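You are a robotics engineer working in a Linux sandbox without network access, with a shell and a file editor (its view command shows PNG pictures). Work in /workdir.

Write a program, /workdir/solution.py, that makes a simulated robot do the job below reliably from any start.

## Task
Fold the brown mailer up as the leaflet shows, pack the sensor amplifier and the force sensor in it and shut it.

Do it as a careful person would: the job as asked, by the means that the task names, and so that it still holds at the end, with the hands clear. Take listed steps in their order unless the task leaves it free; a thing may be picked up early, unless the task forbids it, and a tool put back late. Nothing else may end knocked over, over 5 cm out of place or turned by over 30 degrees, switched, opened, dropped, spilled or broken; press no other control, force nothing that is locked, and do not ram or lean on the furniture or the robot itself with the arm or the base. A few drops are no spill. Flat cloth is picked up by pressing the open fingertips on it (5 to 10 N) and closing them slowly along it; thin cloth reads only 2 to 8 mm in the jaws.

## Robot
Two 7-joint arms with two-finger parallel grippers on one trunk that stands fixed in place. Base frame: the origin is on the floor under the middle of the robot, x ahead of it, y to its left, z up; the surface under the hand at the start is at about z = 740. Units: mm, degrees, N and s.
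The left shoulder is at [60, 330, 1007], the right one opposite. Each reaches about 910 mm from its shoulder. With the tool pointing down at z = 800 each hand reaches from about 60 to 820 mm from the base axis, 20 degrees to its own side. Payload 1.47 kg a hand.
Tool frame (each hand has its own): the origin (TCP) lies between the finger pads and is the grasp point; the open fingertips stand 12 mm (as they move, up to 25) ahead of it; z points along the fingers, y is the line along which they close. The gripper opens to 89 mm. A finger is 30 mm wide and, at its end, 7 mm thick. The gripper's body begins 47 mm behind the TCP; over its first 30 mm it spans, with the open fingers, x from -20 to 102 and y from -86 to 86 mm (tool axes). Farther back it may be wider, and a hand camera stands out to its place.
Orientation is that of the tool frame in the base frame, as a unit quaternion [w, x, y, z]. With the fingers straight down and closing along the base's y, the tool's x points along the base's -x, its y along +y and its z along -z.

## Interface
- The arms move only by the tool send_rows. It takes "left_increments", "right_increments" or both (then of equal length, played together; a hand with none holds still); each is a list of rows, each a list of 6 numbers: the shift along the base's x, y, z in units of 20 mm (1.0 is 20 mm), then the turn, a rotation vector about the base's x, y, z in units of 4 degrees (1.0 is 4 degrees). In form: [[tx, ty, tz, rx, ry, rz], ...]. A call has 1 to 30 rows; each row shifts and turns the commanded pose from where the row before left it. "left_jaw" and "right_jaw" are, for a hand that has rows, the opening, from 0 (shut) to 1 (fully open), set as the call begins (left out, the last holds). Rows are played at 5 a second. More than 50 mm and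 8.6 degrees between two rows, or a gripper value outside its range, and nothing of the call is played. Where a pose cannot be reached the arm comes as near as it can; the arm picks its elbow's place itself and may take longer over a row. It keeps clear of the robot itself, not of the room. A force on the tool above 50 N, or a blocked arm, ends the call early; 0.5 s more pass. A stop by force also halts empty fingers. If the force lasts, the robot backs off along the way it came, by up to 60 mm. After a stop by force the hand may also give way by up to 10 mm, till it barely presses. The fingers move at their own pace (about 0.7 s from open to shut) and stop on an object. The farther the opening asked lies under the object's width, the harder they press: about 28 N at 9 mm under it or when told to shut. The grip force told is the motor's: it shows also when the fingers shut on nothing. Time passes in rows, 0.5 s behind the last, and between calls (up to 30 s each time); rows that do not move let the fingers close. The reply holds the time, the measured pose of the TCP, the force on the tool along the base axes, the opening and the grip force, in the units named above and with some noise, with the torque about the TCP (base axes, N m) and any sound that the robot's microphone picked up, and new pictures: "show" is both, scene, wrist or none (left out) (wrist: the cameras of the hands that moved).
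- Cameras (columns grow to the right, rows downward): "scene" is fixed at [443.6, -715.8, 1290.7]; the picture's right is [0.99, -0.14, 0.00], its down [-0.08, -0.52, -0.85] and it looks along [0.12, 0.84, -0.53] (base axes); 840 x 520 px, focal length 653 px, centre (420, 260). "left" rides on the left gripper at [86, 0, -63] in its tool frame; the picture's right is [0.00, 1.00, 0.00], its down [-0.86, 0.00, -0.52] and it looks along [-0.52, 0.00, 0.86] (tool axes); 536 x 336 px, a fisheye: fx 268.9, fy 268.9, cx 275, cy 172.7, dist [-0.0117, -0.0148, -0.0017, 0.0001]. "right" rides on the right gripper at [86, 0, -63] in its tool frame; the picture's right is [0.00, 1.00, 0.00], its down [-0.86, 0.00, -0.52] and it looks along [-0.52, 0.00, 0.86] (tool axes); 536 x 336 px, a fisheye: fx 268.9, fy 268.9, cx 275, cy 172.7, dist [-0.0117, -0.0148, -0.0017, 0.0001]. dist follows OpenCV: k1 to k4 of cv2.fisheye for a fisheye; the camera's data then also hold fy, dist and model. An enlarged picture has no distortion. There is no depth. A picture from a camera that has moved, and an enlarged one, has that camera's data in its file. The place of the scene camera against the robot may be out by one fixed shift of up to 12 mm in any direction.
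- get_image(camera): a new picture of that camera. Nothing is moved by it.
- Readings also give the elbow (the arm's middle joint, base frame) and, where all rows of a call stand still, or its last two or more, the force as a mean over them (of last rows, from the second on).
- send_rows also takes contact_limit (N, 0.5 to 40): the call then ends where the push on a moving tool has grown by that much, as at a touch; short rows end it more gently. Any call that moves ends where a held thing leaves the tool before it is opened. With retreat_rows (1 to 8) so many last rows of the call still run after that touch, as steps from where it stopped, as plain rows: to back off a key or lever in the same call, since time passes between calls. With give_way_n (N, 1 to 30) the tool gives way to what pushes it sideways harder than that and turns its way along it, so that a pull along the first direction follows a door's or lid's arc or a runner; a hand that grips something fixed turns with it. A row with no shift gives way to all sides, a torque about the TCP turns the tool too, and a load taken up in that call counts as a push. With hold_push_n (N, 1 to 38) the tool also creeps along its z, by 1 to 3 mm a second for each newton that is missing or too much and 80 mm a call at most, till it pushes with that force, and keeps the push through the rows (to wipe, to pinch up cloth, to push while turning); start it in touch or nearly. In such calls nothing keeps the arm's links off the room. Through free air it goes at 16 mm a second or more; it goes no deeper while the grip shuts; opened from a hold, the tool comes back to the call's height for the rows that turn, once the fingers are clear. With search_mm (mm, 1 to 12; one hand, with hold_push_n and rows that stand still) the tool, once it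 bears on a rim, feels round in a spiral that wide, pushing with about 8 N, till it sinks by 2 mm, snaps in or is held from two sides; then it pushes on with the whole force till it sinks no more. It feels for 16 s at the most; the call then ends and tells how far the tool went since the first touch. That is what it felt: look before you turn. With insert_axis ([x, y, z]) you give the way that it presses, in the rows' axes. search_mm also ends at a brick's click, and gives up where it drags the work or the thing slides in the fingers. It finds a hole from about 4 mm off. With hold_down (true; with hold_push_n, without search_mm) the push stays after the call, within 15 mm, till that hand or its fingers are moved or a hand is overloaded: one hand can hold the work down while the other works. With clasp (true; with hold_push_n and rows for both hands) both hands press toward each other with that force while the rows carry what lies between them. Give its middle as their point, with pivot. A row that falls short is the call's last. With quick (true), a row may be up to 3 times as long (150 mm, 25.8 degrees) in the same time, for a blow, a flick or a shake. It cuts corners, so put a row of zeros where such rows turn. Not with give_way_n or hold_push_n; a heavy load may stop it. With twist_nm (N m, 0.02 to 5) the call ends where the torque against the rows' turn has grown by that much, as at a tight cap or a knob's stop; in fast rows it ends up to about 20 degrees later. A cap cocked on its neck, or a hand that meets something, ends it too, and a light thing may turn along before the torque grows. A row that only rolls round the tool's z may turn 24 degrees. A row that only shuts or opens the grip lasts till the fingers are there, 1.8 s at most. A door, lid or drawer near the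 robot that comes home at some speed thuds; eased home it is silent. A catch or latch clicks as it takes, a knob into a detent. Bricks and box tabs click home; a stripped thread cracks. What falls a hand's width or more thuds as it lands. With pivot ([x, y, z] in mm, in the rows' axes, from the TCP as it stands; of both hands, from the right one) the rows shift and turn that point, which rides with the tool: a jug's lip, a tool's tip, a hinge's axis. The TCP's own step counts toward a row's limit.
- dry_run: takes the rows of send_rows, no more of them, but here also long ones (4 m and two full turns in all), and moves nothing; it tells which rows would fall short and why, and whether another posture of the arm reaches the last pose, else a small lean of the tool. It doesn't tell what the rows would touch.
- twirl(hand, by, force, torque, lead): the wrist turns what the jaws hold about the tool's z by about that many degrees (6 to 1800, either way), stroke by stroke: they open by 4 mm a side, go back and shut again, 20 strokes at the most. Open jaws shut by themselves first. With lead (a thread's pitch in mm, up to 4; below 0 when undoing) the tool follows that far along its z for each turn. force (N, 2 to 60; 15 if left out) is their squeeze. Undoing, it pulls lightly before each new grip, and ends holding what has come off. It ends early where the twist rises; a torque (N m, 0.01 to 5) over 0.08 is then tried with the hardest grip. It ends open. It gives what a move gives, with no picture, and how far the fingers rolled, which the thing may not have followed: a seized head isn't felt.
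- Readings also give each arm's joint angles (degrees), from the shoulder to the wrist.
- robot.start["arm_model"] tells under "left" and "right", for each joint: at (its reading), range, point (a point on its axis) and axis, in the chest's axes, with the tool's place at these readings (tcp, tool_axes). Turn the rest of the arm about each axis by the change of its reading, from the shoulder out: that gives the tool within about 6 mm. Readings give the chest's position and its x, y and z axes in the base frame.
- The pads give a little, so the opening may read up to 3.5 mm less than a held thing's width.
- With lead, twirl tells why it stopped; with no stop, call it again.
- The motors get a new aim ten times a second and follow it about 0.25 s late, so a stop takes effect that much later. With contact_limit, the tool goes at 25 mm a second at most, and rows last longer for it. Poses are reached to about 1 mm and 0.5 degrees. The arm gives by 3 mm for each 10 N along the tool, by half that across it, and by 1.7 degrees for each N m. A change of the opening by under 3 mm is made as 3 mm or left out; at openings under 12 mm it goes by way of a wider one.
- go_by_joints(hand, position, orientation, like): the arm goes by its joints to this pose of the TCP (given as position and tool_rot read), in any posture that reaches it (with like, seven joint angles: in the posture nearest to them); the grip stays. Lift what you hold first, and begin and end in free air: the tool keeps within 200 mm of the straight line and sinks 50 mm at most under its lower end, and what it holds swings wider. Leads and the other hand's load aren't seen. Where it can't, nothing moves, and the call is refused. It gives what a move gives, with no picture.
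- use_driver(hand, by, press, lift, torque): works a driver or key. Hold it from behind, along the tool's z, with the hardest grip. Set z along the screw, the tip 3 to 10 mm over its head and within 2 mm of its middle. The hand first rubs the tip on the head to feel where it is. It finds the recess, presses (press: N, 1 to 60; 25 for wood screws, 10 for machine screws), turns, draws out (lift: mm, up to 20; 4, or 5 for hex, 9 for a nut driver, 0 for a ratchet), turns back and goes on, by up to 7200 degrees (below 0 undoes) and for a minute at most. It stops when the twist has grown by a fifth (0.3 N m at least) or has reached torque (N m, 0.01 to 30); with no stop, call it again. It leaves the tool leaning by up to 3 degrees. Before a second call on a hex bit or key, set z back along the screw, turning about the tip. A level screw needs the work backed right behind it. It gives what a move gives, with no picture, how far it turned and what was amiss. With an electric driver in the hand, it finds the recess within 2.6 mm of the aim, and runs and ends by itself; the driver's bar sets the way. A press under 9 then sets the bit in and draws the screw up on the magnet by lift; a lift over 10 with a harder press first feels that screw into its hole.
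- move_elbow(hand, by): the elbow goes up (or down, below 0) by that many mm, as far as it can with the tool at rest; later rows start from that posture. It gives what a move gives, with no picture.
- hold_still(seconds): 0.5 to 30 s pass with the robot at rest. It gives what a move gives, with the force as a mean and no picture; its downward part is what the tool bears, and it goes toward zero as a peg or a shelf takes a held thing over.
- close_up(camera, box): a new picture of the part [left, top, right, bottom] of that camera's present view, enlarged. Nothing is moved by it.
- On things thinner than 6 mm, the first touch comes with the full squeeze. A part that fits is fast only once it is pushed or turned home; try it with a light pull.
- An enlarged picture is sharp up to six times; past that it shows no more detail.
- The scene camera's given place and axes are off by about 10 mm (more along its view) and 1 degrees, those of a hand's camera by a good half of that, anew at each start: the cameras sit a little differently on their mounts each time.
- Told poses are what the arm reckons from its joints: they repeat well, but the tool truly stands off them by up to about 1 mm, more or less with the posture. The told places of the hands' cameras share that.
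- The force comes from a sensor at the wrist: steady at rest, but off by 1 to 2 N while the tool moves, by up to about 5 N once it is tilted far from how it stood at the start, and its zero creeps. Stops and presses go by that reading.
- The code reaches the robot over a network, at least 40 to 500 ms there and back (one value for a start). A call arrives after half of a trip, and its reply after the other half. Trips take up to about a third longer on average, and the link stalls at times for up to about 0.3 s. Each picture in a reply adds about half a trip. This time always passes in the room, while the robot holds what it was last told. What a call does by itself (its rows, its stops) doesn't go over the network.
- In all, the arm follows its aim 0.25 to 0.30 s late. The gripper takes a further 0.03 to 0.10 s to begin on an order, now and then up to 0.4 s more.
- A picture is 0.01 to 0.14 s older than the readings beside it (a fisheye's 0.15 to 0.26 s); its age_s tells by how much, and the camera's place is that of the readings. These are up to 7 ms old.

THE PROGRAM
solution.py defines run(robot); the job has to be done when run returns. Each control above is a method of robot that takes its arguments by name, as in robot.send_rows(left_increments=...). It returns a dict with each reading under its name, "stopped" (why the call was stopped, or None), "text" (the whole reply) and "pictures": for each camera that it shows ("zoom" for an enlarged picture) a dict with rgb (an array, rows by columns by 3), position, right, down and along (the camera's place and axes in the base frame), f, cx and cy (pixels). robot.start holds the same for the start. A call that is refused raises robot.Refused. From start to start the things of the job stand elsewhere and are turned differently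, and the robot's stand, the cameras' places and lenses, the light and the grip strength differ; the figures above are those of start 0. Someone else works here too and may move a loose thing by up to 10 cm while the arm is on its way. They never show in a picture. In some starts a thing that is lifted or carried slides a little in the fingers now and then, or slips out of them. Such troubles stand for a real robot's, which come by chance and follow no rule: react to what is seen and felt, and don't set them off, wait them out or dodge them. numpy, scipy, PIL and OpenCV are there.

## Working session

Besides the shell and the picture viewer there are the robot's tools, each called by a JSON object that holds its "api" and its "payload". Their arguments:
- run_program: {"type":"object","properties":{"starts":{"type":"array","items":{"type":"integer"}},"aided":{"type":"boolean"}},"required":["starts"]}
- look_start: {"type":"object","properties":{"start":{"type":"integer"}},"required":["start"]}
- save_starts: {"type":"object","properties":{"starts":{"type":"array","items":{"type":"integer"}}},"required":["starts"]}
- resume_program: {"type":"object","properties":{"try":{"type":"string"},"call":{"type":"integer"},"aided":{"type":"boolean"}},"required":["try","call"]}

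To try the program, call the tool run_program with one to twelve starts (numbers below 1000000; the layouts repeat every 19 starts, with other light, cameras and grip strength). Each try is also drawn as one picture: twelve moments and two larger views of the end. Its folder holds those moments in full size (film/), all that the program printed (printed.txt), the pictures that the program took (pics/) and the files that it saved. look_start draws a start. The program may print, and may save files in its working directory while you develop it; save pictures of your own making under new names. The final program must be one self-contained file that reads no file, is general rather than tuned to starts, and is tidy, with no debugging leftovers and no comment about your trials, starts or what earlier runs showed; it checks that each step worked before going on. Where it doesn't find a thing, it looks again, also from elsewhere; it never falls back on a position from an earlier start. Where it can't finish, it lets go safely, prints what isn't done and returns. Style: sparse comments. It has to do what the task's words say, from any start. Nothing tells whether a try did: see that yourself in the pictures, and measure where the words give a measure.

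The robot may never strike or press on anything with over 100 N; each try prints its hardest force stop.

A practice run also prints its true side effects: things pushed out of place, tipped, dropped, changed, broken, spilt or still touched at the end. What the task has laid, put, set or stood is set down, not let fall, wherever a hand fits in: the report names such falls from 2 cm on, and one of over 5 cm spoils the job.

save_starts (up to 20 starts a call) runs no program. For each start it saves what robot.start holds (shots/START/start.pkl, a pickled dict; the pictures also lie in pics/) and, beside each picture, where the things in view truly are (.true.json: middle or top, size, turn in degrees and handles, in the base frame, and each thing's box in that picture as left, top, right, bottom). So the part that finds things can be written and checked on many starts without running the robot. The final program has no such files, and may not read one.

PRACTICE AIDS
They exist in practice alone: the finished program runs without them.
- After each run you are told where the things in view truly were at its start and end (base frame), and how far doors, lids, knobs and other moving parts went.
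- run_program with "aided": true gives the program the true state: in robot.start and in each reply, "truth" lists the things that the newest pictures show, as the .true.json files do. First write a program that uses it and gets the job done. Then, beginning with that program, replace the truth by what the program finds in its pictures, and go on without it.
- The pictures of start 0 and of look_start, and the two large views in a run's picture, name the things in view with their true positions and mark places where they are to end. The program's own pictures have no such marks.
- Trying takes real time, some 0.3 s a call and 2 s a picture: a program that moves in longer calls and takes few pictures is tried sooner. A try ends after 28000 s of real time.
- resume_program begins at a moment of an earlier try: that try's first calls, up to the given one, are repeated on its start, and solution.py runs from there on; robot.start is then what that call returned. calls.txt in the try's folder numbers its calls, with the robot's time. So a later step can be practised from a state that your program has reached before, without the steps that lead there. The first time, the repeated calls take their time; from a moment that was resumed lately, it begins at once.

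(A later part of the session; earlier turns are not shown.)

{"api": "resume_program", "payload": {"try": "066_start107", "call": 243, "aided": true}}

```text
start 107: the program ran to its end; ended at 612 s after 126 calls; force stops 0; side effects: none; picture: runs/071_start107/film.png
truly, at the start (base frame, mm): brown mailer middle [432.0, -19.0, 741.0], turned -77.0 degrees; sensor amplifier middle [646.0, 254.0, 748.0], turned 34.0 degrees; brown mailer inside top [436.0, -18.0, 742.0], turned -77.0 degrees; force sensor middle [668.0, -140.0, 749.0], turned -80.0 degrees; brown mailer right inner wall middle [471.0, -186.0, 741.0], turned to -0.0 degrees (shut 90.0, open 0.0); brown mailer right wall top middle [464.0, -156.0, 741.0], turned to -0.0 degrees (shut 90.0, open 0.0); brown mailer right front ear middle [383.0, -131.0, 741.0], turned to -0.0 degrees (shut 90.0, open 0.0); brown mailer right outer wall middle [457.0, -126.0, 741.0], turned to -0.0 degrees (shut 90.0, open 0.0); brown mailer left inner wall middle [392.0, 149.0, 741.0], turned to -0.0 degrees (shut 90.0, open 0.0); brown mailer right back ear middle [525.0, -98.0, 741.0], turned to 0.0 degrees (shut 90.0, open 0.0); brown mailer left wall top middle [399.0, 119.0, 741.0], turned to -0.0 degrees (shut 90.0, open 0.0); brown mailer left back ear middle [481.0, 94.0, 741.0], turned to 0.0 degrees (shut 90.0, open 0.0); brown mailer left lid wing middle [556.0, 107.0, 741.0], turned to 0.0 degrees (shut 90.0, open 0.0); brown mailer front wall middle [359.0, -36.0, 741.0], turned to 0.0 degrees (shut 90.0, open 0.0); brown mailer left outer wall middle [407.0, 88.0, 741.0], turned to -0.0 degrees (shut 90.0, open 0.0); end cap middle [573.0, 450.0, 747.0], turned -90.0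 degrees
truly, at the end (base frame, mm): brown mailer middle [471.0, -55.0, 741.0], turned -91.0 degrees; sensor amplifier middle [441.0, 320.0, 748.0], turned 0.0 degrees; brown mailer inside top [475.0, -55.0, 742.0], turned -91.0 degrees; force sensor middle [683.0, -165.0, 749.0], turned -97.0 degrees; brown mailer left lid wing middle [520.0, 38.0, 844.0], turned to 0.0 degrees (shut 90.0, open 0.0); brown mailer right lid wing middle [516.0, -149.0, 844.0], turned to 1.4 degrees (shut 90.0, open 0.0); brown mailer right wall top middle [470.0, -133.0, 799.0], turned to 94.9 degrees (shut 90.0, open 0.0); brown mailer left wall top middle [473.0, 24.0, 799.0], turned to 93.7 degrees (shut 90.0, open 0.0); brown mailer right outer wall middle [470.0, -136.0, 770.0], turned to 89.5 degrees (shut 90.0, open 0.0); brown mailer right inner wall middle [470.0, -130.0, 770.0], turned to 84.3 degrees (shut 90.0, open 0.0); brown mailer left outer wall middle [473.0, 26.0, 770.0], turned to 89.5 degrees (shut 90.0, open 0.0); brown mailer right back ear middle [496.0, -134.0, 768.0], turned to 89.4 degrees (shut 90.0, open 0.0); brown mailer left inner wall middle [473.0, 21.0, 770.0], turned to 85.6 degrees (shut 90.0, open 0.0); brown mailer left front ear middle [446.0, 25.0, 769.0], turned to 89.4 degrees (shut 90.0, open 0.0); brown mailer left back ear middle [499.0, 24.0, 768.0], turned to 89.4 degrees (shut 90.0, open 0.0); brown mailer tuck flap middle [518.0, -55.0, 915.0], turned to 0.6 degrees (shut 90.0, open 0.0)
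truly, parts that move: brown mailer right inner wall turns from 90 (shut) to 0 (open) degrees: -0 at the start, -0 to 109.1 on the way, 84.3 at the end; brown mailer right wall top turns from 90 (shut) to 0 (open) degrees: -0 at the start, -0 to 96.3 on the way, 94.9 at the end; brown mailer right front ear turns from 90 (shut) to 0 (open) degrees: -0 at the start, -0 to 90.1 on the way, 89.4 at the end; brown mailer right outer wall turns from 90 (shut) to 0 (open) degrees: -0 at the start, -0 to 90.4 on the way, 89.5 at the end; brown mailer left inner wall turns from 90 (shut) to 0 (open) degrees: -0 at the start, -0 to 105.6 on the way, 85.6 at the end; brown mailer right back ear turns from 90 (shut) to 0 (open) degrees: 0 at the start, 0 to 91.9 on the way, 89.4 at the end; brown mailer left wall top turns from 90 (shut) to 0 (open) degrees: -0 at the start, -0 to 103.5 on the way, 93.7 at the end; brown mailer left back ear turns from 90 (shut) to 0 (open) degrees: 0 at the start, 0 to 91 on the way, 89.4 at the end
The mailer is folded, packed and shut.
```

```bash
cd /workdir; cat runs/071_start107/dev.txt | cut -c1-220
```

```text
== 3 <lambda> #243 t425 gap 999 slack 999
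#249 [469.7 -54.2  -0.7] err [-0.2  0.5  0.1] q1.05 back 84/84 lid -1/-0
     Lbe 82 Lfe 81 Rbe 81 Rfe 82 Rwing 2 front 87
#252 [469.9 -53.9  -0.7] err [0.  0.8 0.1] q1.06 back 84/84 lid -1/-0
   after [49.7, 43.5, 53.1, 79.0, 87.0, 81.3, 84.0] [ -30.3 -129.8   99.3] F [-0.5 -0.2  0. ] w 19.6 g 0.1 ([470.0, -55.0, 741.0], 0)
    other folds [('right outer', 77, 48), ('right top', 90, 87), ('right inner', 90, 90), ('back', 80, 80), ('lid', -1, -1)] [54.6 26.4 72.8]
#272 [469.9 -53.7  -0.6] err [-0.   0.9  0.3] q0.73 right outer 48 right top 87/44 right inner 90/53 back 80/79 lid -1/-0
     Rfe 84
   ears [90.3, 91.3] [ 7.9 78.  16.2] F [1.6 1.4 2.7] w 2.0 g 19.5 ([471.0, -54.0, 741.0], 0)
   slid [90.1, 81.8, 98.7, 90.4, 91.3, None, 89.5] [  5.  -76.8  11.1] F [-0.3 -7.  20.1] w 6.4 g 18.5 ([471.0, -52.0, 741.0], 0)
   after [89.6, 80.6, 98.6, None, None, None, 89.4] [ -30.9 -130.6   98.6] F [-0.7 -0.1 -0.3] w 19.6 g 0.1 ([468.0, -54.0, 741.0], 0)
#314 [472.4 -53.4  -1.2] err [ 4.   0.9 -0.1] q0.85 right outer 81/90 right top 90/81 right inner 90/99 back 96 lid -6/0
  #325 heard: click
   seat [90.4, 96.3, 84.1, 90.2, 86.8, 90.1, 90.1] [ -2.2 -66.7  49.2] F [-2.4 -1.8 12.8] w 0.0 g 18.6 ([473.0, -54.0, 741.0], 0)
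#331 [471.7 -54.5  -1. ] err [-0.9 -0.5 -0. ] q0.89 right outer 90/90 lid 7
     Rbe 89 Rfe 89 Rinner 84 Rtop 95
#337 [472.1 -55.4  -0.6] err [ 0.  -1.4  0.4] q1.01 back 91/90 lid 1/1
     Router 90
  #355 heard: click
   slid [90.1, 94.8, 85.6, 89.2, 86.9, 89.6, 89.6] [ 5.4 77.3 12.2] F [-1.2  7.7 21.7] w 6.8 g 23.0 ([474.0, -57.0, 741.0], 0)
   after [89.5, 93.7, None, 89.3, 88.8, None, 89.4] [-31.3 130.   98.4] F [-0.2  0.2  0.2] w 20.4 g 0.0 ([472.0, -54.0, 743.0], 2)
#367 [470.5 -55.2  -1. ] err [-1.5 -0.6 -0.1] q0.99 left outer 88 lid 4/1
     Lfe 89 Ltop 94 back 89 front 89
gap 18.38877623001146 183.08745726204194
The mailer is folded, packed and shut.
```

```bash
cd /workdir && ls && wc -l core.py see.py fold.py lid.py pack.py job.py devx.py && cat fin.sh rp.sh ex.sh
```

```text
core.py
dev.py
devx.py
e1.py
e10.py
e2.py
e3.py
e4.py
e5.py
e6.py
e7.py
e8.py
e9.py
ev.py
ex.sh
fin.sh
fk.py
fold.py
geo.py
gr.py
job.py
lay.py
lid.py
mk.py
mock.py
model.py
mont.py
old
outl.py
pack.py
pics
rect.py
rp.sh
runs
see.py
shots
solution.py
start0
t1.py
t10.py
t11.py
t12.py
t13.py
t14.py
t2.py
t3.py
t4.py
t5.py
t6.py
t7.py
t8.py
t9.py
truth.json
v
vt.py
x1.py
x10.py
x11.py
x12.py
x13.py
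x14.py
x2.py
x3.py
x4.py
x5.py
x6.py
x7.py
x8.py
x9.py
xa.py
zm.py
  231 core.py
  333 see.py
  448 fold.py
  137 lid.py
  158 pack.py
  151 job.py
  115 devx.py
 1573 total
# sh fin.sh : final build without the development hooks
cat core.py see.py fold.py lid.py pack.py job.py | grep -v "DEV\." | python3 -c "
import sys,re
print(re.sub(r'\n{4,}','\n\n\n',sys.stdin.read()).rstrip())" > solution.py
python3 -m pyflakes solution.py; python3 -c "import solution"; wc -l solution.py
# sh rp.sh [first last [rundir]] : development build
cat core.py see.py fold.py lid.py pack.py job.py devx.py > solution.py
if [ -n "$1" ]; then echo "Dev.FIRST,Dev.LAST=$1,$2" >> solution.py; fi
if [ -n "$3" ]; then echo "Dev.STATE='$(cat $3/state$1.txt)'" >> solution.py; python3 -c "
import pickle,base64;print('resume at call',pickle.loads(base64.b64decode(open('$3/state$1.txt').read()))['n'])"; fi
python3 -m pyflakes solution.py 2>/dev/null; python3 -c "import solution"
# sh ex.sh xN.py [first last rundir]
cat core.py see.py fold.py lid.py pack.py job.py devx.py $1 > solution.py
if [ -n "$2" ]; then echo "Dev.FIRST,Dev.LAST=$2,$3" >> solution.py; fi
if [ -n "$4" ]; then echo "Dev.STATE='$(cat $4/state$2.txt)'" >> solution.py; python3 -c "
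import pickle,base64;print('resume at call',pickle.loads(base64.b64decode(open('$4/state$2.txt').read()))['n'])"; fi
python3 -m pyflakes solution.py 2>/dev/null | grep -v redefinition; python3 -c "import solution"
```

```bash
cd /workdir && cat fold.py
```

```text
FRONT, BACK, WALL = -46.0, 46.2, 57.3
EAR, SIDE_HINGE, OUTER, TOP = 78.3, 80.6, 58.2, 4.8
FRONT_ANGLE = 87
ROCKING = 0, 4, 8, 4


class Box:
    """The mailer's place and folds. Its frame: u toward the lid, v to the left, z up from the table.

    Points and attitudes are given as for the left hand and are mirrored for the right one.
    """

    def __init__(self):
        self.place, self.folds = np.zeros(3), {}

    def to_base(self, point):
        return about_z(self.place[2]) @ np.array(point, float) + [self.place[0], self.place[1], TABLE]

    def from_base(self, point):
        return about_z(-self.place[2]) @ (np.array(point, float) - [self.place[0], self.place[1], TABLE])

    def direction(self, hand, vector):
        return about_z(self.place[2]) @ np.multiply(vector, [1, SIDE[hand], 1])

    def tool(self, hand, position, rot):
        mirror = np.diag([1.0, SIDE[hand], 1.0])
        return self.to_base(mirror @ position), about_z(self.place[2]) @ mirror @ rot @ mirror

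    def pose(self, hand, point, rot, width=0.0, finger=0):
        """Puts the middle of the fingertips at the point, or with finger=+-1 the end of that pad."""
        return self.tool(hand, np.array(point, float) - rot @ [0, finger * width / 2, tip_ahead(width)], rot)

    def touch(self, hand, point, normal, rot, width=0.0):
        """Puts the fingertips against the face that has this point and normal."""
        normal = np.array(normal, float)
        return self.pose(hand, point + normal * tip_reach(rot, -normal, width), rot, width)

    def view(self, hand, target=(0, 40, 20), lean=45, distance=270):
        return self.tool(hand, *view_pose(target, attitude(90, lean, 90), distance))


def front_point(angle, radius, v, out=0.0):
    return np.array([FRONT - radius * cos(angle) - out * sin(angle), v, CARD / 2 + radius * sin(angle) - out * cos(angle)])


class Worker:
    def __init__(self, arms, eyes, box):
        self.arms, self.eyes, self.box = arms, eyes, box

    def travel(self, goals, jaws=None, height=150):
        """Up to a clear height, across, and down to the goals."""
        paths = {}
        for hand, (position, rot) in goals.items():
            start, start_rot = self.arms.aim[hand]
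            level = max(TABLE + height, position[2])
            paths[hand] = [(np.r_[start[:2], max(level, start[2])], start_rot), (np.r_[position[:2], level], rot), (position, rot)]
        return self.arms.move(paths, jaws)

    def hold(self, hand, u, v, rot, force=20):
        goal = self.box.touch(hand, (u, v, CARD), UP, rot)
        self.travel({hand: raised(goal, 14)}, {hand: 0}, 60)
        self.arms.move({hand: raised(goal, 3)}, step=10)
        self.arms.press(hand, force, rows=4)
        # The arm gives sideways as it presses; take that pull off the card.
        eased = self.arms.shifted(hand, self.arms.force(hand) * [0.3, 0.3, 0])
        self.arms.press(hand, force, [eased] * 3, hold_down=True)

    def locate(self, views, free=()):
        """Takes the mailer's place and its free folds from the pictures, if the model fits them."""
        box, ears = self.box, [name for name in free if name.endswith("ear")]
        free = [name for name in free if name not in ears]
        fits = [fit_mailer(views, box.place, box.folds, free, reaches=(12, 6, 3, 3))]
        if fits[0][2] < 0.72:
            fits.append(fit_mailer(views, search_place(views, box.place, box.folds), box.folds, free))
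        place, folds, _ = max(fits, key=lambda fit: fit[2])
        searched = search_folds(views, place, folds, free)
        if any(abs(searched[name] - folds[name]) > 12 for name in free):
            fits.append(fit_mailer(views, place, searched, free))
            DEV.say('other folds', [(name, round(folds[name]), round(fits[-1][1][name])) for name in free], np.array([100 * fit[2] for fit in fits]))
        place, folds, share = max(fits, key=lambda fit: fit[2])
        folds.update({name: fold_by_cut_edge(views, place, folds, name) for name in ears})
        DEV.compare(place, folds, free + ears, share, views)
        if share > 0.5:
            box.place, box.folds = place, folds
        return share > 0.5

    def measure(self, hands, free=(), **view):
        """Looks at the mailer from the sides."""
        for shift in ((0, 0, 0), (-25, 0, 40), (0, 0, 90)):
            poses = {hand: self.box.view(hand, **view) for hand in hands}
            self.travel({hand: (position + shift, rot) for hand, (position, rot) in poses.items()}, {hand: 0 for hand in hands}, 120)
            for hand in hands:
                if self.arms.width(hand) > 4:
                    self.arms.grip(hand, FULL)
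                    self.arms.grip(hand, 0)
            views = self.eyes.look(hands)
            if self.locate(views, free):
                return views
        raise Unfinished("the mailer is not as it should be")

    def repeat(self, action, worked, failure, tries=3):
        for _ in range(tries):
            try:
                action()
            except Blocked:
                self.arms.let_go()
            if worked():
                return
        raise Unfinished(failure)

    def fold_until(self, name, least, fold, hands, free=(), **view):
        """Folds again until the pictures show that the panel stays at this angle or beyond."""

        def worked():
            self.measure(hands, (name, *free), **view)
            return self.box.folds[name] >= least

        self.repeat(fold, worked, "the %s panel would not stay folded" % name)

    def has_card(self, hand):
        return 0.8 < self.arms.width(hand) < 4


class Walls(Worker):
    def drag(self, place):
        """Slides the flat blank with the open fingers.

        It follows about half of the stroke, and it turns only while it slides; hence the small circles.
        """
        arms, box = self.arms, self.box
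        hand = LEFT if box.place[1] > -20 else RIGHT
        miss = place - box.place
        stroke = np.r_[miss[:2], 0] * min(1.8, 160 / np.linalg.norm(miss[:2]))
        twist = np.clip(2.2 * miss[2], -70, 70)
        start = box.to_base((0, 0, CARD + tip_ahead(80))) - stroke / 4
        circle = min(10, abs(twist) / 4)
        path = [(start + t * stroke + circle * np.array([cos(720 * t) - 1, sin(720 * t), 0]), attitude(45 * SIDE[hand] + (t - 0.5) * twist))
                for t in np.linspace(0, 1, 25)]
        self.travel({OTHER[hand]: (np.array([430, 330 * SIDE[OTHER[hand]], 950.0]), attitude(90 * SIDE[OTHER[hand]]))})
        self.travel({hand: raised(path[0], 15)}, {hand: 80})
        arms.move({hand: raised(path[0], 3)}, step=10)
        arms.press(hand, 6, rows=4)
        arms.press(hand, 6, [raised(pose, arms.aim[hand][0][2] - start[2]) for pose in path])
        arms.let_up(hand)
        arms.move({hand: raised(arms.aim[hand], 120)})

    def pinch_pose(self, hand, v=40):
        return self.box.pose(hand, front_point(90, 30, v), attitude(90))

    def pad_pose(self, hand, u, height):
        return self.box.pose(hand, (u, 40, height), attitude(90, 3, 180), 40, 1)

    def feel_table(self, hand):
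        """The told height at which the pad would meet the table, felt on the mailer's base."""
        on_card = self.pad_pose(hand, 0, CARD)
        self.travel({hand: raised(on_card, 10)}, {hand: 40}, 60)
        self.arms.move({hand: raised(on_card, 3)}, step=10)
        self.arms.press(hand, 3, rows=8)
        height = self.arms.pose(hand)[0][2] - on_card[0][2]
        self.arms.let_up(hand)
        DEV.say('table', height)
        return np.clip(height, -3, 3)

    def catch_front(self, hand, height, first, angles, then=()):
        """Presses one pad on the front wall's edge and takes it along an arc; tells whether it still bears on it."""
        arms, inward = self.arms, self.box.direction(hand, [1, 0, 0])
        start = self.pad_pose(hand, FRONT - WALL - 4, height)
        self.travel({hand: raised(start, 6)}, {hand: 40}, 20)
        arms.move({hand: start}, step=3)
        arms.press(hand, 4, along=inward, rows=9)
        arc = [(WALL * (cos(first) - cos(angle)) + min(1.3, 0.07 * (angle - first)), WALL * (sin(angle) - sin(first))) for angle in angles]
        arms.move({hand: [arms.shifted(hand, along * inward + up * UP) for along, up in arc + list(then)]})
        arms.wait(1.5)
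        DEV.show('up')
        return arms.force(hand) @ inward < -0.9

    def raise_front(self, hand):
        """Swings the front wall of the flat blank upright and pinches it; tells whether that worked."""
        arms, box, other = self.arms, self.box, OTHER[hand]
        expected = box.place
        self.travel({other: box.view(other, (-20, 90, 0))})
        table = self.feel_table(hand)
        self.travel({hand: box.view(hand, (-50, 40, 0))})
        self.hold(other, 25, -25, attitude(180, 35, 30), 28)
        held = self.locate(self.eyes.look([hand])) and np.abs(box.place - expected).max() < 10
        for height in table + np.array([0.3, 0.6, 0, 0.3, 1, -0.4]) if held else ():
            # A small first lift sets the crease, so that the edge stays off the table for the full swing.
            caught = self.catch_front(hand, height, 0, (11, 23))
            arms.move({hand: arms.shifted(hand, box.direction(hand, [-12, 0, 0]))})
            if caught:
                self.catch_front(hand, height + 0.3, 5, (16, 28, 40, 52, 64, 76), [(50, 42)])
                arms.move({hand: box.pose(hand, front_point(85, 32, 40, 1), attitude(90), 26, 1)}, {hand: 26})
                arms.move({hand: self.pinch_pose(hand)}, {hand: 14})
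                arms.grip(hand, 0)
                DEV.show('pinch', [hand])
                if self.has_card(hand):
                    box.folds["front"] = 90
                    break
                arms.move({hand: raised(arms.aim[hand], 40)})
                arms.move({hand: arms.shifted(hand, box.direction(hand, [-45, 0, 0]))})
        arms.let_up(other)
        arms.move({other: [box.pose(other, (40, 90, 50), attitude(180, 30, 60)), box.view(other)]})
        return self.has_card(hand)

    def swing(self, hand, angle=146, v=40):
        """Creases the back wall by swinging the base up over it while the lid is held down."""
        arms, other = self.arms, OTHER[hand]
        if not self.has_card(hand):
            raise Unfinished("the front wall has slipped out of the hand")

        def pose(a):
            lean = np.interp(a, [0, 90, 145], [0, 10, 20])
            span = BACK - FRONT - np.interp(a, [30, 70], [0, 0.7])
            hinge = np.array([BACK - span * cos(a), v, CARD / 2 + span * sin(a)])
            return self.box.pose(hand, hinge + 30 * np.array([sin(lean), 0, cos(lean)]), attitude(90, lean, 0))

        self.hold(other, 172, 100, attitude(90, 42, 85))
        arms.move({hand: [pose(a) for a in np.linspace(8, angle, 16)]})
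        arms.wait(12)
        DEV.show('swing')
        arms.move({hand: [pose(a) for a in np.linspace(angle, 90, 7)[1:]]})
        arms.let_up(other)
        arms.back_off(other, 90)
        arms.move({hand: [pose(a) for a in np.linspace(80, 0, 9)]})
        self.box.folds["back"] = 76

    def crease_front(self, hand, angle=145):
        arms, box, other = self.arms, self.box, OTHER[hand]

        def pose(a, v, radius=47):
            return box.pose(hand, front_point(a, radius, v, 1), attitude(90, np.interp(a, [90, 130], [0, 14]), 180), 20, 1)

        self.hold(other, 15, 125, attitude(90, 45, 90), 25)
        arms.move({hand: pose(90, 40, 30)}, {hand: 20})
        arms.move({hand: [pose(88, 40, 45), pose(88, -20, 45)]}, step=15)
        arms.move({hand: [pose(a, -20) for a in np.linspace(100, angle, 6)]}, step=15)
        arms.wait(12)
        DEV.show('front')
        arms.move({hand: [pose(a, -20) for a in np.linspace(angle, 75, 8)[1:]]}, step=15)
        arms.move({hand: self.side_pinch(hand)}, {hand: 30}, step=15)
        arms.let_up(other)
        box.folds["front"] = FRONT_ANGLE

    def side_pinch(self, hand):
        return self.box.pose(hand, front_point(FRONT_ANGLE, 36, 38), turn([0, FRONT_ANGLE - 90, 0]) @ attitude(90, 34, 90))

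    def carry(self, hand, place):
        """Moves the mailer by the pinched front wall; tells whether the hand still has it."""
        start = self.arms.aim[hand]
        held = self.box.from_base(start[0]), about_z(-self.box.place[2]) @ start[1]
        self.box.place = np.array(place, float)
        end = self.box.to_base(held[0]), about_z(place[2]) @ held[1]
        self.arms.move({hand: [raised(start, 2), raised(end, 2), end]}, step=15)
        return self.has_card(hand)

    def leave_front(self, hand):
        self.arms.grip(hand, 22)
        self.arms.move({hand: [raised(self.arms.aim[hand], 45), self.box.pose(hand, (-46, 160, 110), attitude(90, 30, 90))]})

    def unpinch(self, hand):
        if self.has_card(hand):
            self.leave_front(hand)

    def pinch_front(self, hand):
        """Makes sure that this hand holds the creased front wall, and the other one doesn't."""
        arms = self.arms
        self.unpinch(OTHER[hand])
        if self.has_card(hand):
            return
        for attempt in range(4):
            if attempt:
                self.leave_front(hand)
                self.measure([hand], ("front", "back", "lid"))
            if np.linalg.norm(arms.aim[hand][0] - self.side_pinch(hand)[0]) > 8:
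                self.travel({hand: raised(self.side_pinch(hand), 45)}, {hand: 30}, 100)
                arms.move({hand: self.side_pinch(hand)}, step=20)
            arms.grip(hand, 0)
            if self.has_card(hand):
                self.box.folds["front"] = FRONT_ANGLE
                return
        raise Unfinished("the front wall could not be gripped")

    def fold_ear(self, hand, end, angle=146):
        """Over-folds the front (end=-1) or the back (end=1) ear so that it stays along the side."""

        def pose(a, gap=0.0):
            along, normal = np.array([-end * sin(a), cos(a), 0]), np.array([end * cos(a), sin(a), 0])
            radius = np.interp(a, [0, 30, 60, 90, 145], [33, 31, 27, 30, 34])
            rot = about_z(end * np.interp(a, [0, 45, 145], [-15, 0, 6])) @ attitude(0, 56, 90)
            hinge = np.array([FRONT if end < 0 else BACK + np.interp(a, [90, 145], [1.5, 4]), EAR, np.interp(a, [60, 100], [14, 18])])
            return self.box.touch(hand, hinge + radius * along + (CARD / 2 + gap) * normal, normal, rot)

        self.pinch_front(OTHER[hand])
        self.travel({hand: self.box.pose(hand, (end * 78, 140, 24), about_z(-15 * end) @ attitude(0, 56, 90))}, {hand: 0}, 24)
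        self.arms.move({hand: [pose(0, 12)] + [pose(a) for a in np.linspace(0, angle, 11)]})
        self.arms.wait(3)
        self.arms.move({hand: [pose(a) for a in np.linspace(angle, 70, 5)[1:]] + [self.box.pose(hand, (end * 10, 140, 24), attitude(0, 56, 90))]})
        self.box.folds[hand + (" front ear" if end < 0 else " back ear")] = 83

    def right_back_wall(self, hand):
        """Pushes the back wall upright. While it leans back, its ear keeps the first side wall from going home."""
        path = [self.box.pose(hand, (u, v, 80), attitude(0, 56, 90)) for u, v in ((10, 175), (110, 175), (110, 85), (57, 85))]
        self.arms.move({hand: path[:3]}, {hand: 0})
        self.arms.move({hand: [path[3], path[2]]}, step=10)
        self.arms.move({hand: path[1::-1]})
        self.box.folds["back"] = 82

    def ear_pinch(self, hand, z, width=0, rock=0):
        return self.box.pose(hand, (7 + 15 * sin(rock), EAR, z), attitude(0, 15 + rock, 180), width)

    def hold_ears(self, hand):
        """Pinches the tips of both ears and strokes them down, which holds the front and the back wall upright."""
        arms = self.arms
        self.unpinch(hand)
        self.travel({hand: self.ear_pinch(hand, 70, 30)}, {hand: 30}, 100)
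        arms.move({hand: self.ear_pinch(hand, 26, 30)}, step=15)
        arms.move({hand: self.ear_pinch(hand, 26)}, {hand: 0})
        arms.wait(0.5)
        if self.has_card(hand):
            arms.move({hand: [self.ear_pinch(hand, z, 0, ROCKING[z % 4]) for z in range(24, 7, -1)]}, step=4, contact_limit=30)
            arms.press(hand, 3, rows=4)
        DEV.show('ears', [hand])

    def leave_ears(self, hand):
        self.arms.grip(hand, 30)
        self.arms.move({hand: [self.ear_pinch(hand, 75, 30), self.box.pose(hand, (-46, 160, 110), attitude(60, 30, 110))]})

    def fork(self, hand, point, lean, width, finger=-1):
        """The fingers astride a side wall, pitched away from the lid."""
        return self.box.pose(hand, point, turn([0, -10, 0]) @ attitude(0, lean, 90), width, finger)

    def curl_side(self, hand):
        """Gets under the flat side flap and leads its inner half over the ears."""
        arms, box, other = self.arms, self.box, OTHER[hand]
        steep = attitude(0, 48, 90)

        def chain(outer, inner, radius=36):
            top = np.array([0, SIDE_HINGE + OUTER * cos(outer) + TOP * cos((outer + inner) / 2), OUTER * sin(outer) + TOP * sin((outer + inner) / 2)])
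            return top + radius * np.array([0, cos(inner), sin(inner)]), np.array([0, sin(inner), -cos(inner)])

        def lead(outer, inner, lean, width):
            point, normal = chain(outer, inner)
            return self.fork(hand, point + normal + [0, PLATE * abs(normal[1]), 0], lean, width)

        upright = arms.aim[other]
        pivot, tilt = box.to_base([0, -SIDE[hand] * SIDE_HINGE, 0]), turn(box.direction(hand, [12 * SIDE[hand], 0, 0]))
        self.travel({hand: box.pose(hand, (0, 225, 12), steep)}, {hand: 0}, 60)
        arms.move({other: (pivot + tilt @ (upright[0] - pivot), tilt @ upright[1])}, step=15)
        arms.move({hand: box.pose(hand, (0, 180, 12), steep)}, step=20)
        arms.move({other: upright}, step=15)
        arms.move({hand: [box.touch(hand, *chain(outer, 1.8 * outer), steep) for outer in (20, 30, 40, 50)]})
        arms.move({hand: lead(50, 90, 45, 28)}, {hand: 28})
        arms.move({hand: lead(50, 90, 45, 56)}, {hand: 56})
        arms.move({hand: [lead(62, 112, 42, 56), lead(74, 135, 38, 56), lead(84, 158, 32, 56), self.fork(hand, (0, 38, 61), 25, 56)]}, step=20)

    def lever_side(self, hand, outer):
        """Takes a side wall that has sprung open between the fingers and stands it up again."""

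        def pose(a, width=76):
            return self.fork(hand, (0, SIDE_HINGE + 38 * cos(a) + sin(a), 38 * sin(a) - cos(a)), np.interp(a, [45, 86], [45, 25]), width, 1)

        arc = [pose(a) for a in np.linspace(max(25, outer - 18), 86, 5)]
        self.travel({hand: (arc[0][0] - 55 * arc[0][1][:, 2], arc[0][1])}, {hand: 76}, 120)
        self.arms.move({hand: arc}, step=15)
        for width in (67, 58):
            self.arms.move({hand: pose(86, width)}, {hand: width})

    def pinch_side(self, hand, by_ears=False):
        """Squeezes the inner wall against the ears and strokes it down, so that its tab enters the slot."""
        arms = self.arms

        def pinch(z, rock=0, width=6):
            return self.box.pose(hand, (15 * sin(rock), 78, z), turn([0, -10 - rock, 0]) @ attitude(0), width)

        for v, z, lean, width in ((37, 46, 16, 50), (42, 30, 8, 43), (50, 18, 2, 33), (58, 13, 0, 24)):
            arms.move({hand: self.fork(hand, (0, v, z), lean, width)}, {hand: width}, step=10)
        arms.move({hand: pinch(14)}, {hand: 0})
        arms.wait(0.5)
        closed = 2.2 * CARD < arms.width(hand) < 6 * CARD
        if closed:
            arms.grip(hand, 9)
            # Only now: the inner wall could not swing in between walls that are held upright.
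            if by_ears:
                self.hold_ears(OTHER[hand])
            arms.move({hand: pinch(35, width=9)}, step=8)
            arms.grip(hand, 0)
            # Rocking lets the pads slip under a moderate force.
            arms.move({hand: [pinch(z, ROCKING[z % 4]) for z in range(24, -1, -1)]}, step=4, contact_limit=40)
            DEV.show('slid', [hand])
            # Take the load off first, or the hand would drop on the floor as it opens.
            arms.press(hand, 3, rows=4)
        arms.grip(hand, max(20, arms.width(hand) + 5))
        arms.move({hand: [self.fork(hand, (-3, 78.2, 72), 0, 20, 0), self.beside(hand)]})
        if closed and by_ears:
            self.leave_ears(OTHER[hand])

    def beside(self, hand):
        return self.box.pose(hand, (-30, 130, 100), attitude(30, 15, 135))

    def seat_tab(self, hand):
        """Presses on the inner wall's upper edge with the step on the finger's back till the tab clicks."""
        arms, clicks = self.arms, self.arms.clicks

        def pose(v, z):
            return self.box.pose(hand, (-3, v, z), turn([0, -10, 0]) @ attitude(0, 12, 270))

        self.unpinch(OTHER[hand])
        arms.move({hand: [self.beside(hand), pose(62, 72)]}, {hand: 0})
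        arms.move({hand: [pose(62, 55), pose(68, 54)]}, step=8)
        for force in (14, 22, 30, 37):
            arms.press(hand, force, rows=5)
            DEV.show('seat', [hand])
            if arms.clicks > clicks:
                break
        arms.let_up(hand)
        arms.move({hand: [pose(66, 85), self.beside(hand)]})

    def roll_side(self, hand):
        """Rolls the side wall over the ears, until its tab has clicked into the slot."""
        arms, box, clicks = self.arms, self.box, self.arms.clicks
        chain = [hand + " " + name for name in ("outer", "top", "inner")]
        back_is_loose = OTHER[hand] + " outer" not in box.folds

        def advance():
            outer = box.folds.get(chain[0], 0)
            self.pinch_front(OTHER[hand])
            box.folds.update(dict.fromkeys(chain, 90))
            if outer < 20:
                self.curl_side(hand)
                return self.pinch_side(hand)
            if back_is_loose:
                self.right_back_wall(hand)
            if outer > 78:
                return self.seat_tab(hand)
            self.lever_side(hand, outer)
            self.pinch_side(hand, back_is_loose)

        def seated():
            if arms.clicks > clicks:
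                box.folds.update(dict.fromkeys(["front", "back", hand + " front ear", hand + " back ear"], 88.5))
            self.measure([hand], (chain[0], "lid") if arms.clicks > clicks else (*chain, "back", "lid"))
            return arms.clicks > clicks and box.folds[chain[0]] > 78

        self.repeat(advance, seated, "the %s wall's tab would not click in" % hand, 10)
        box.folds.update(dict.fromkeys(chain, 90))
        self.unpinch(OTHER[hand])
```

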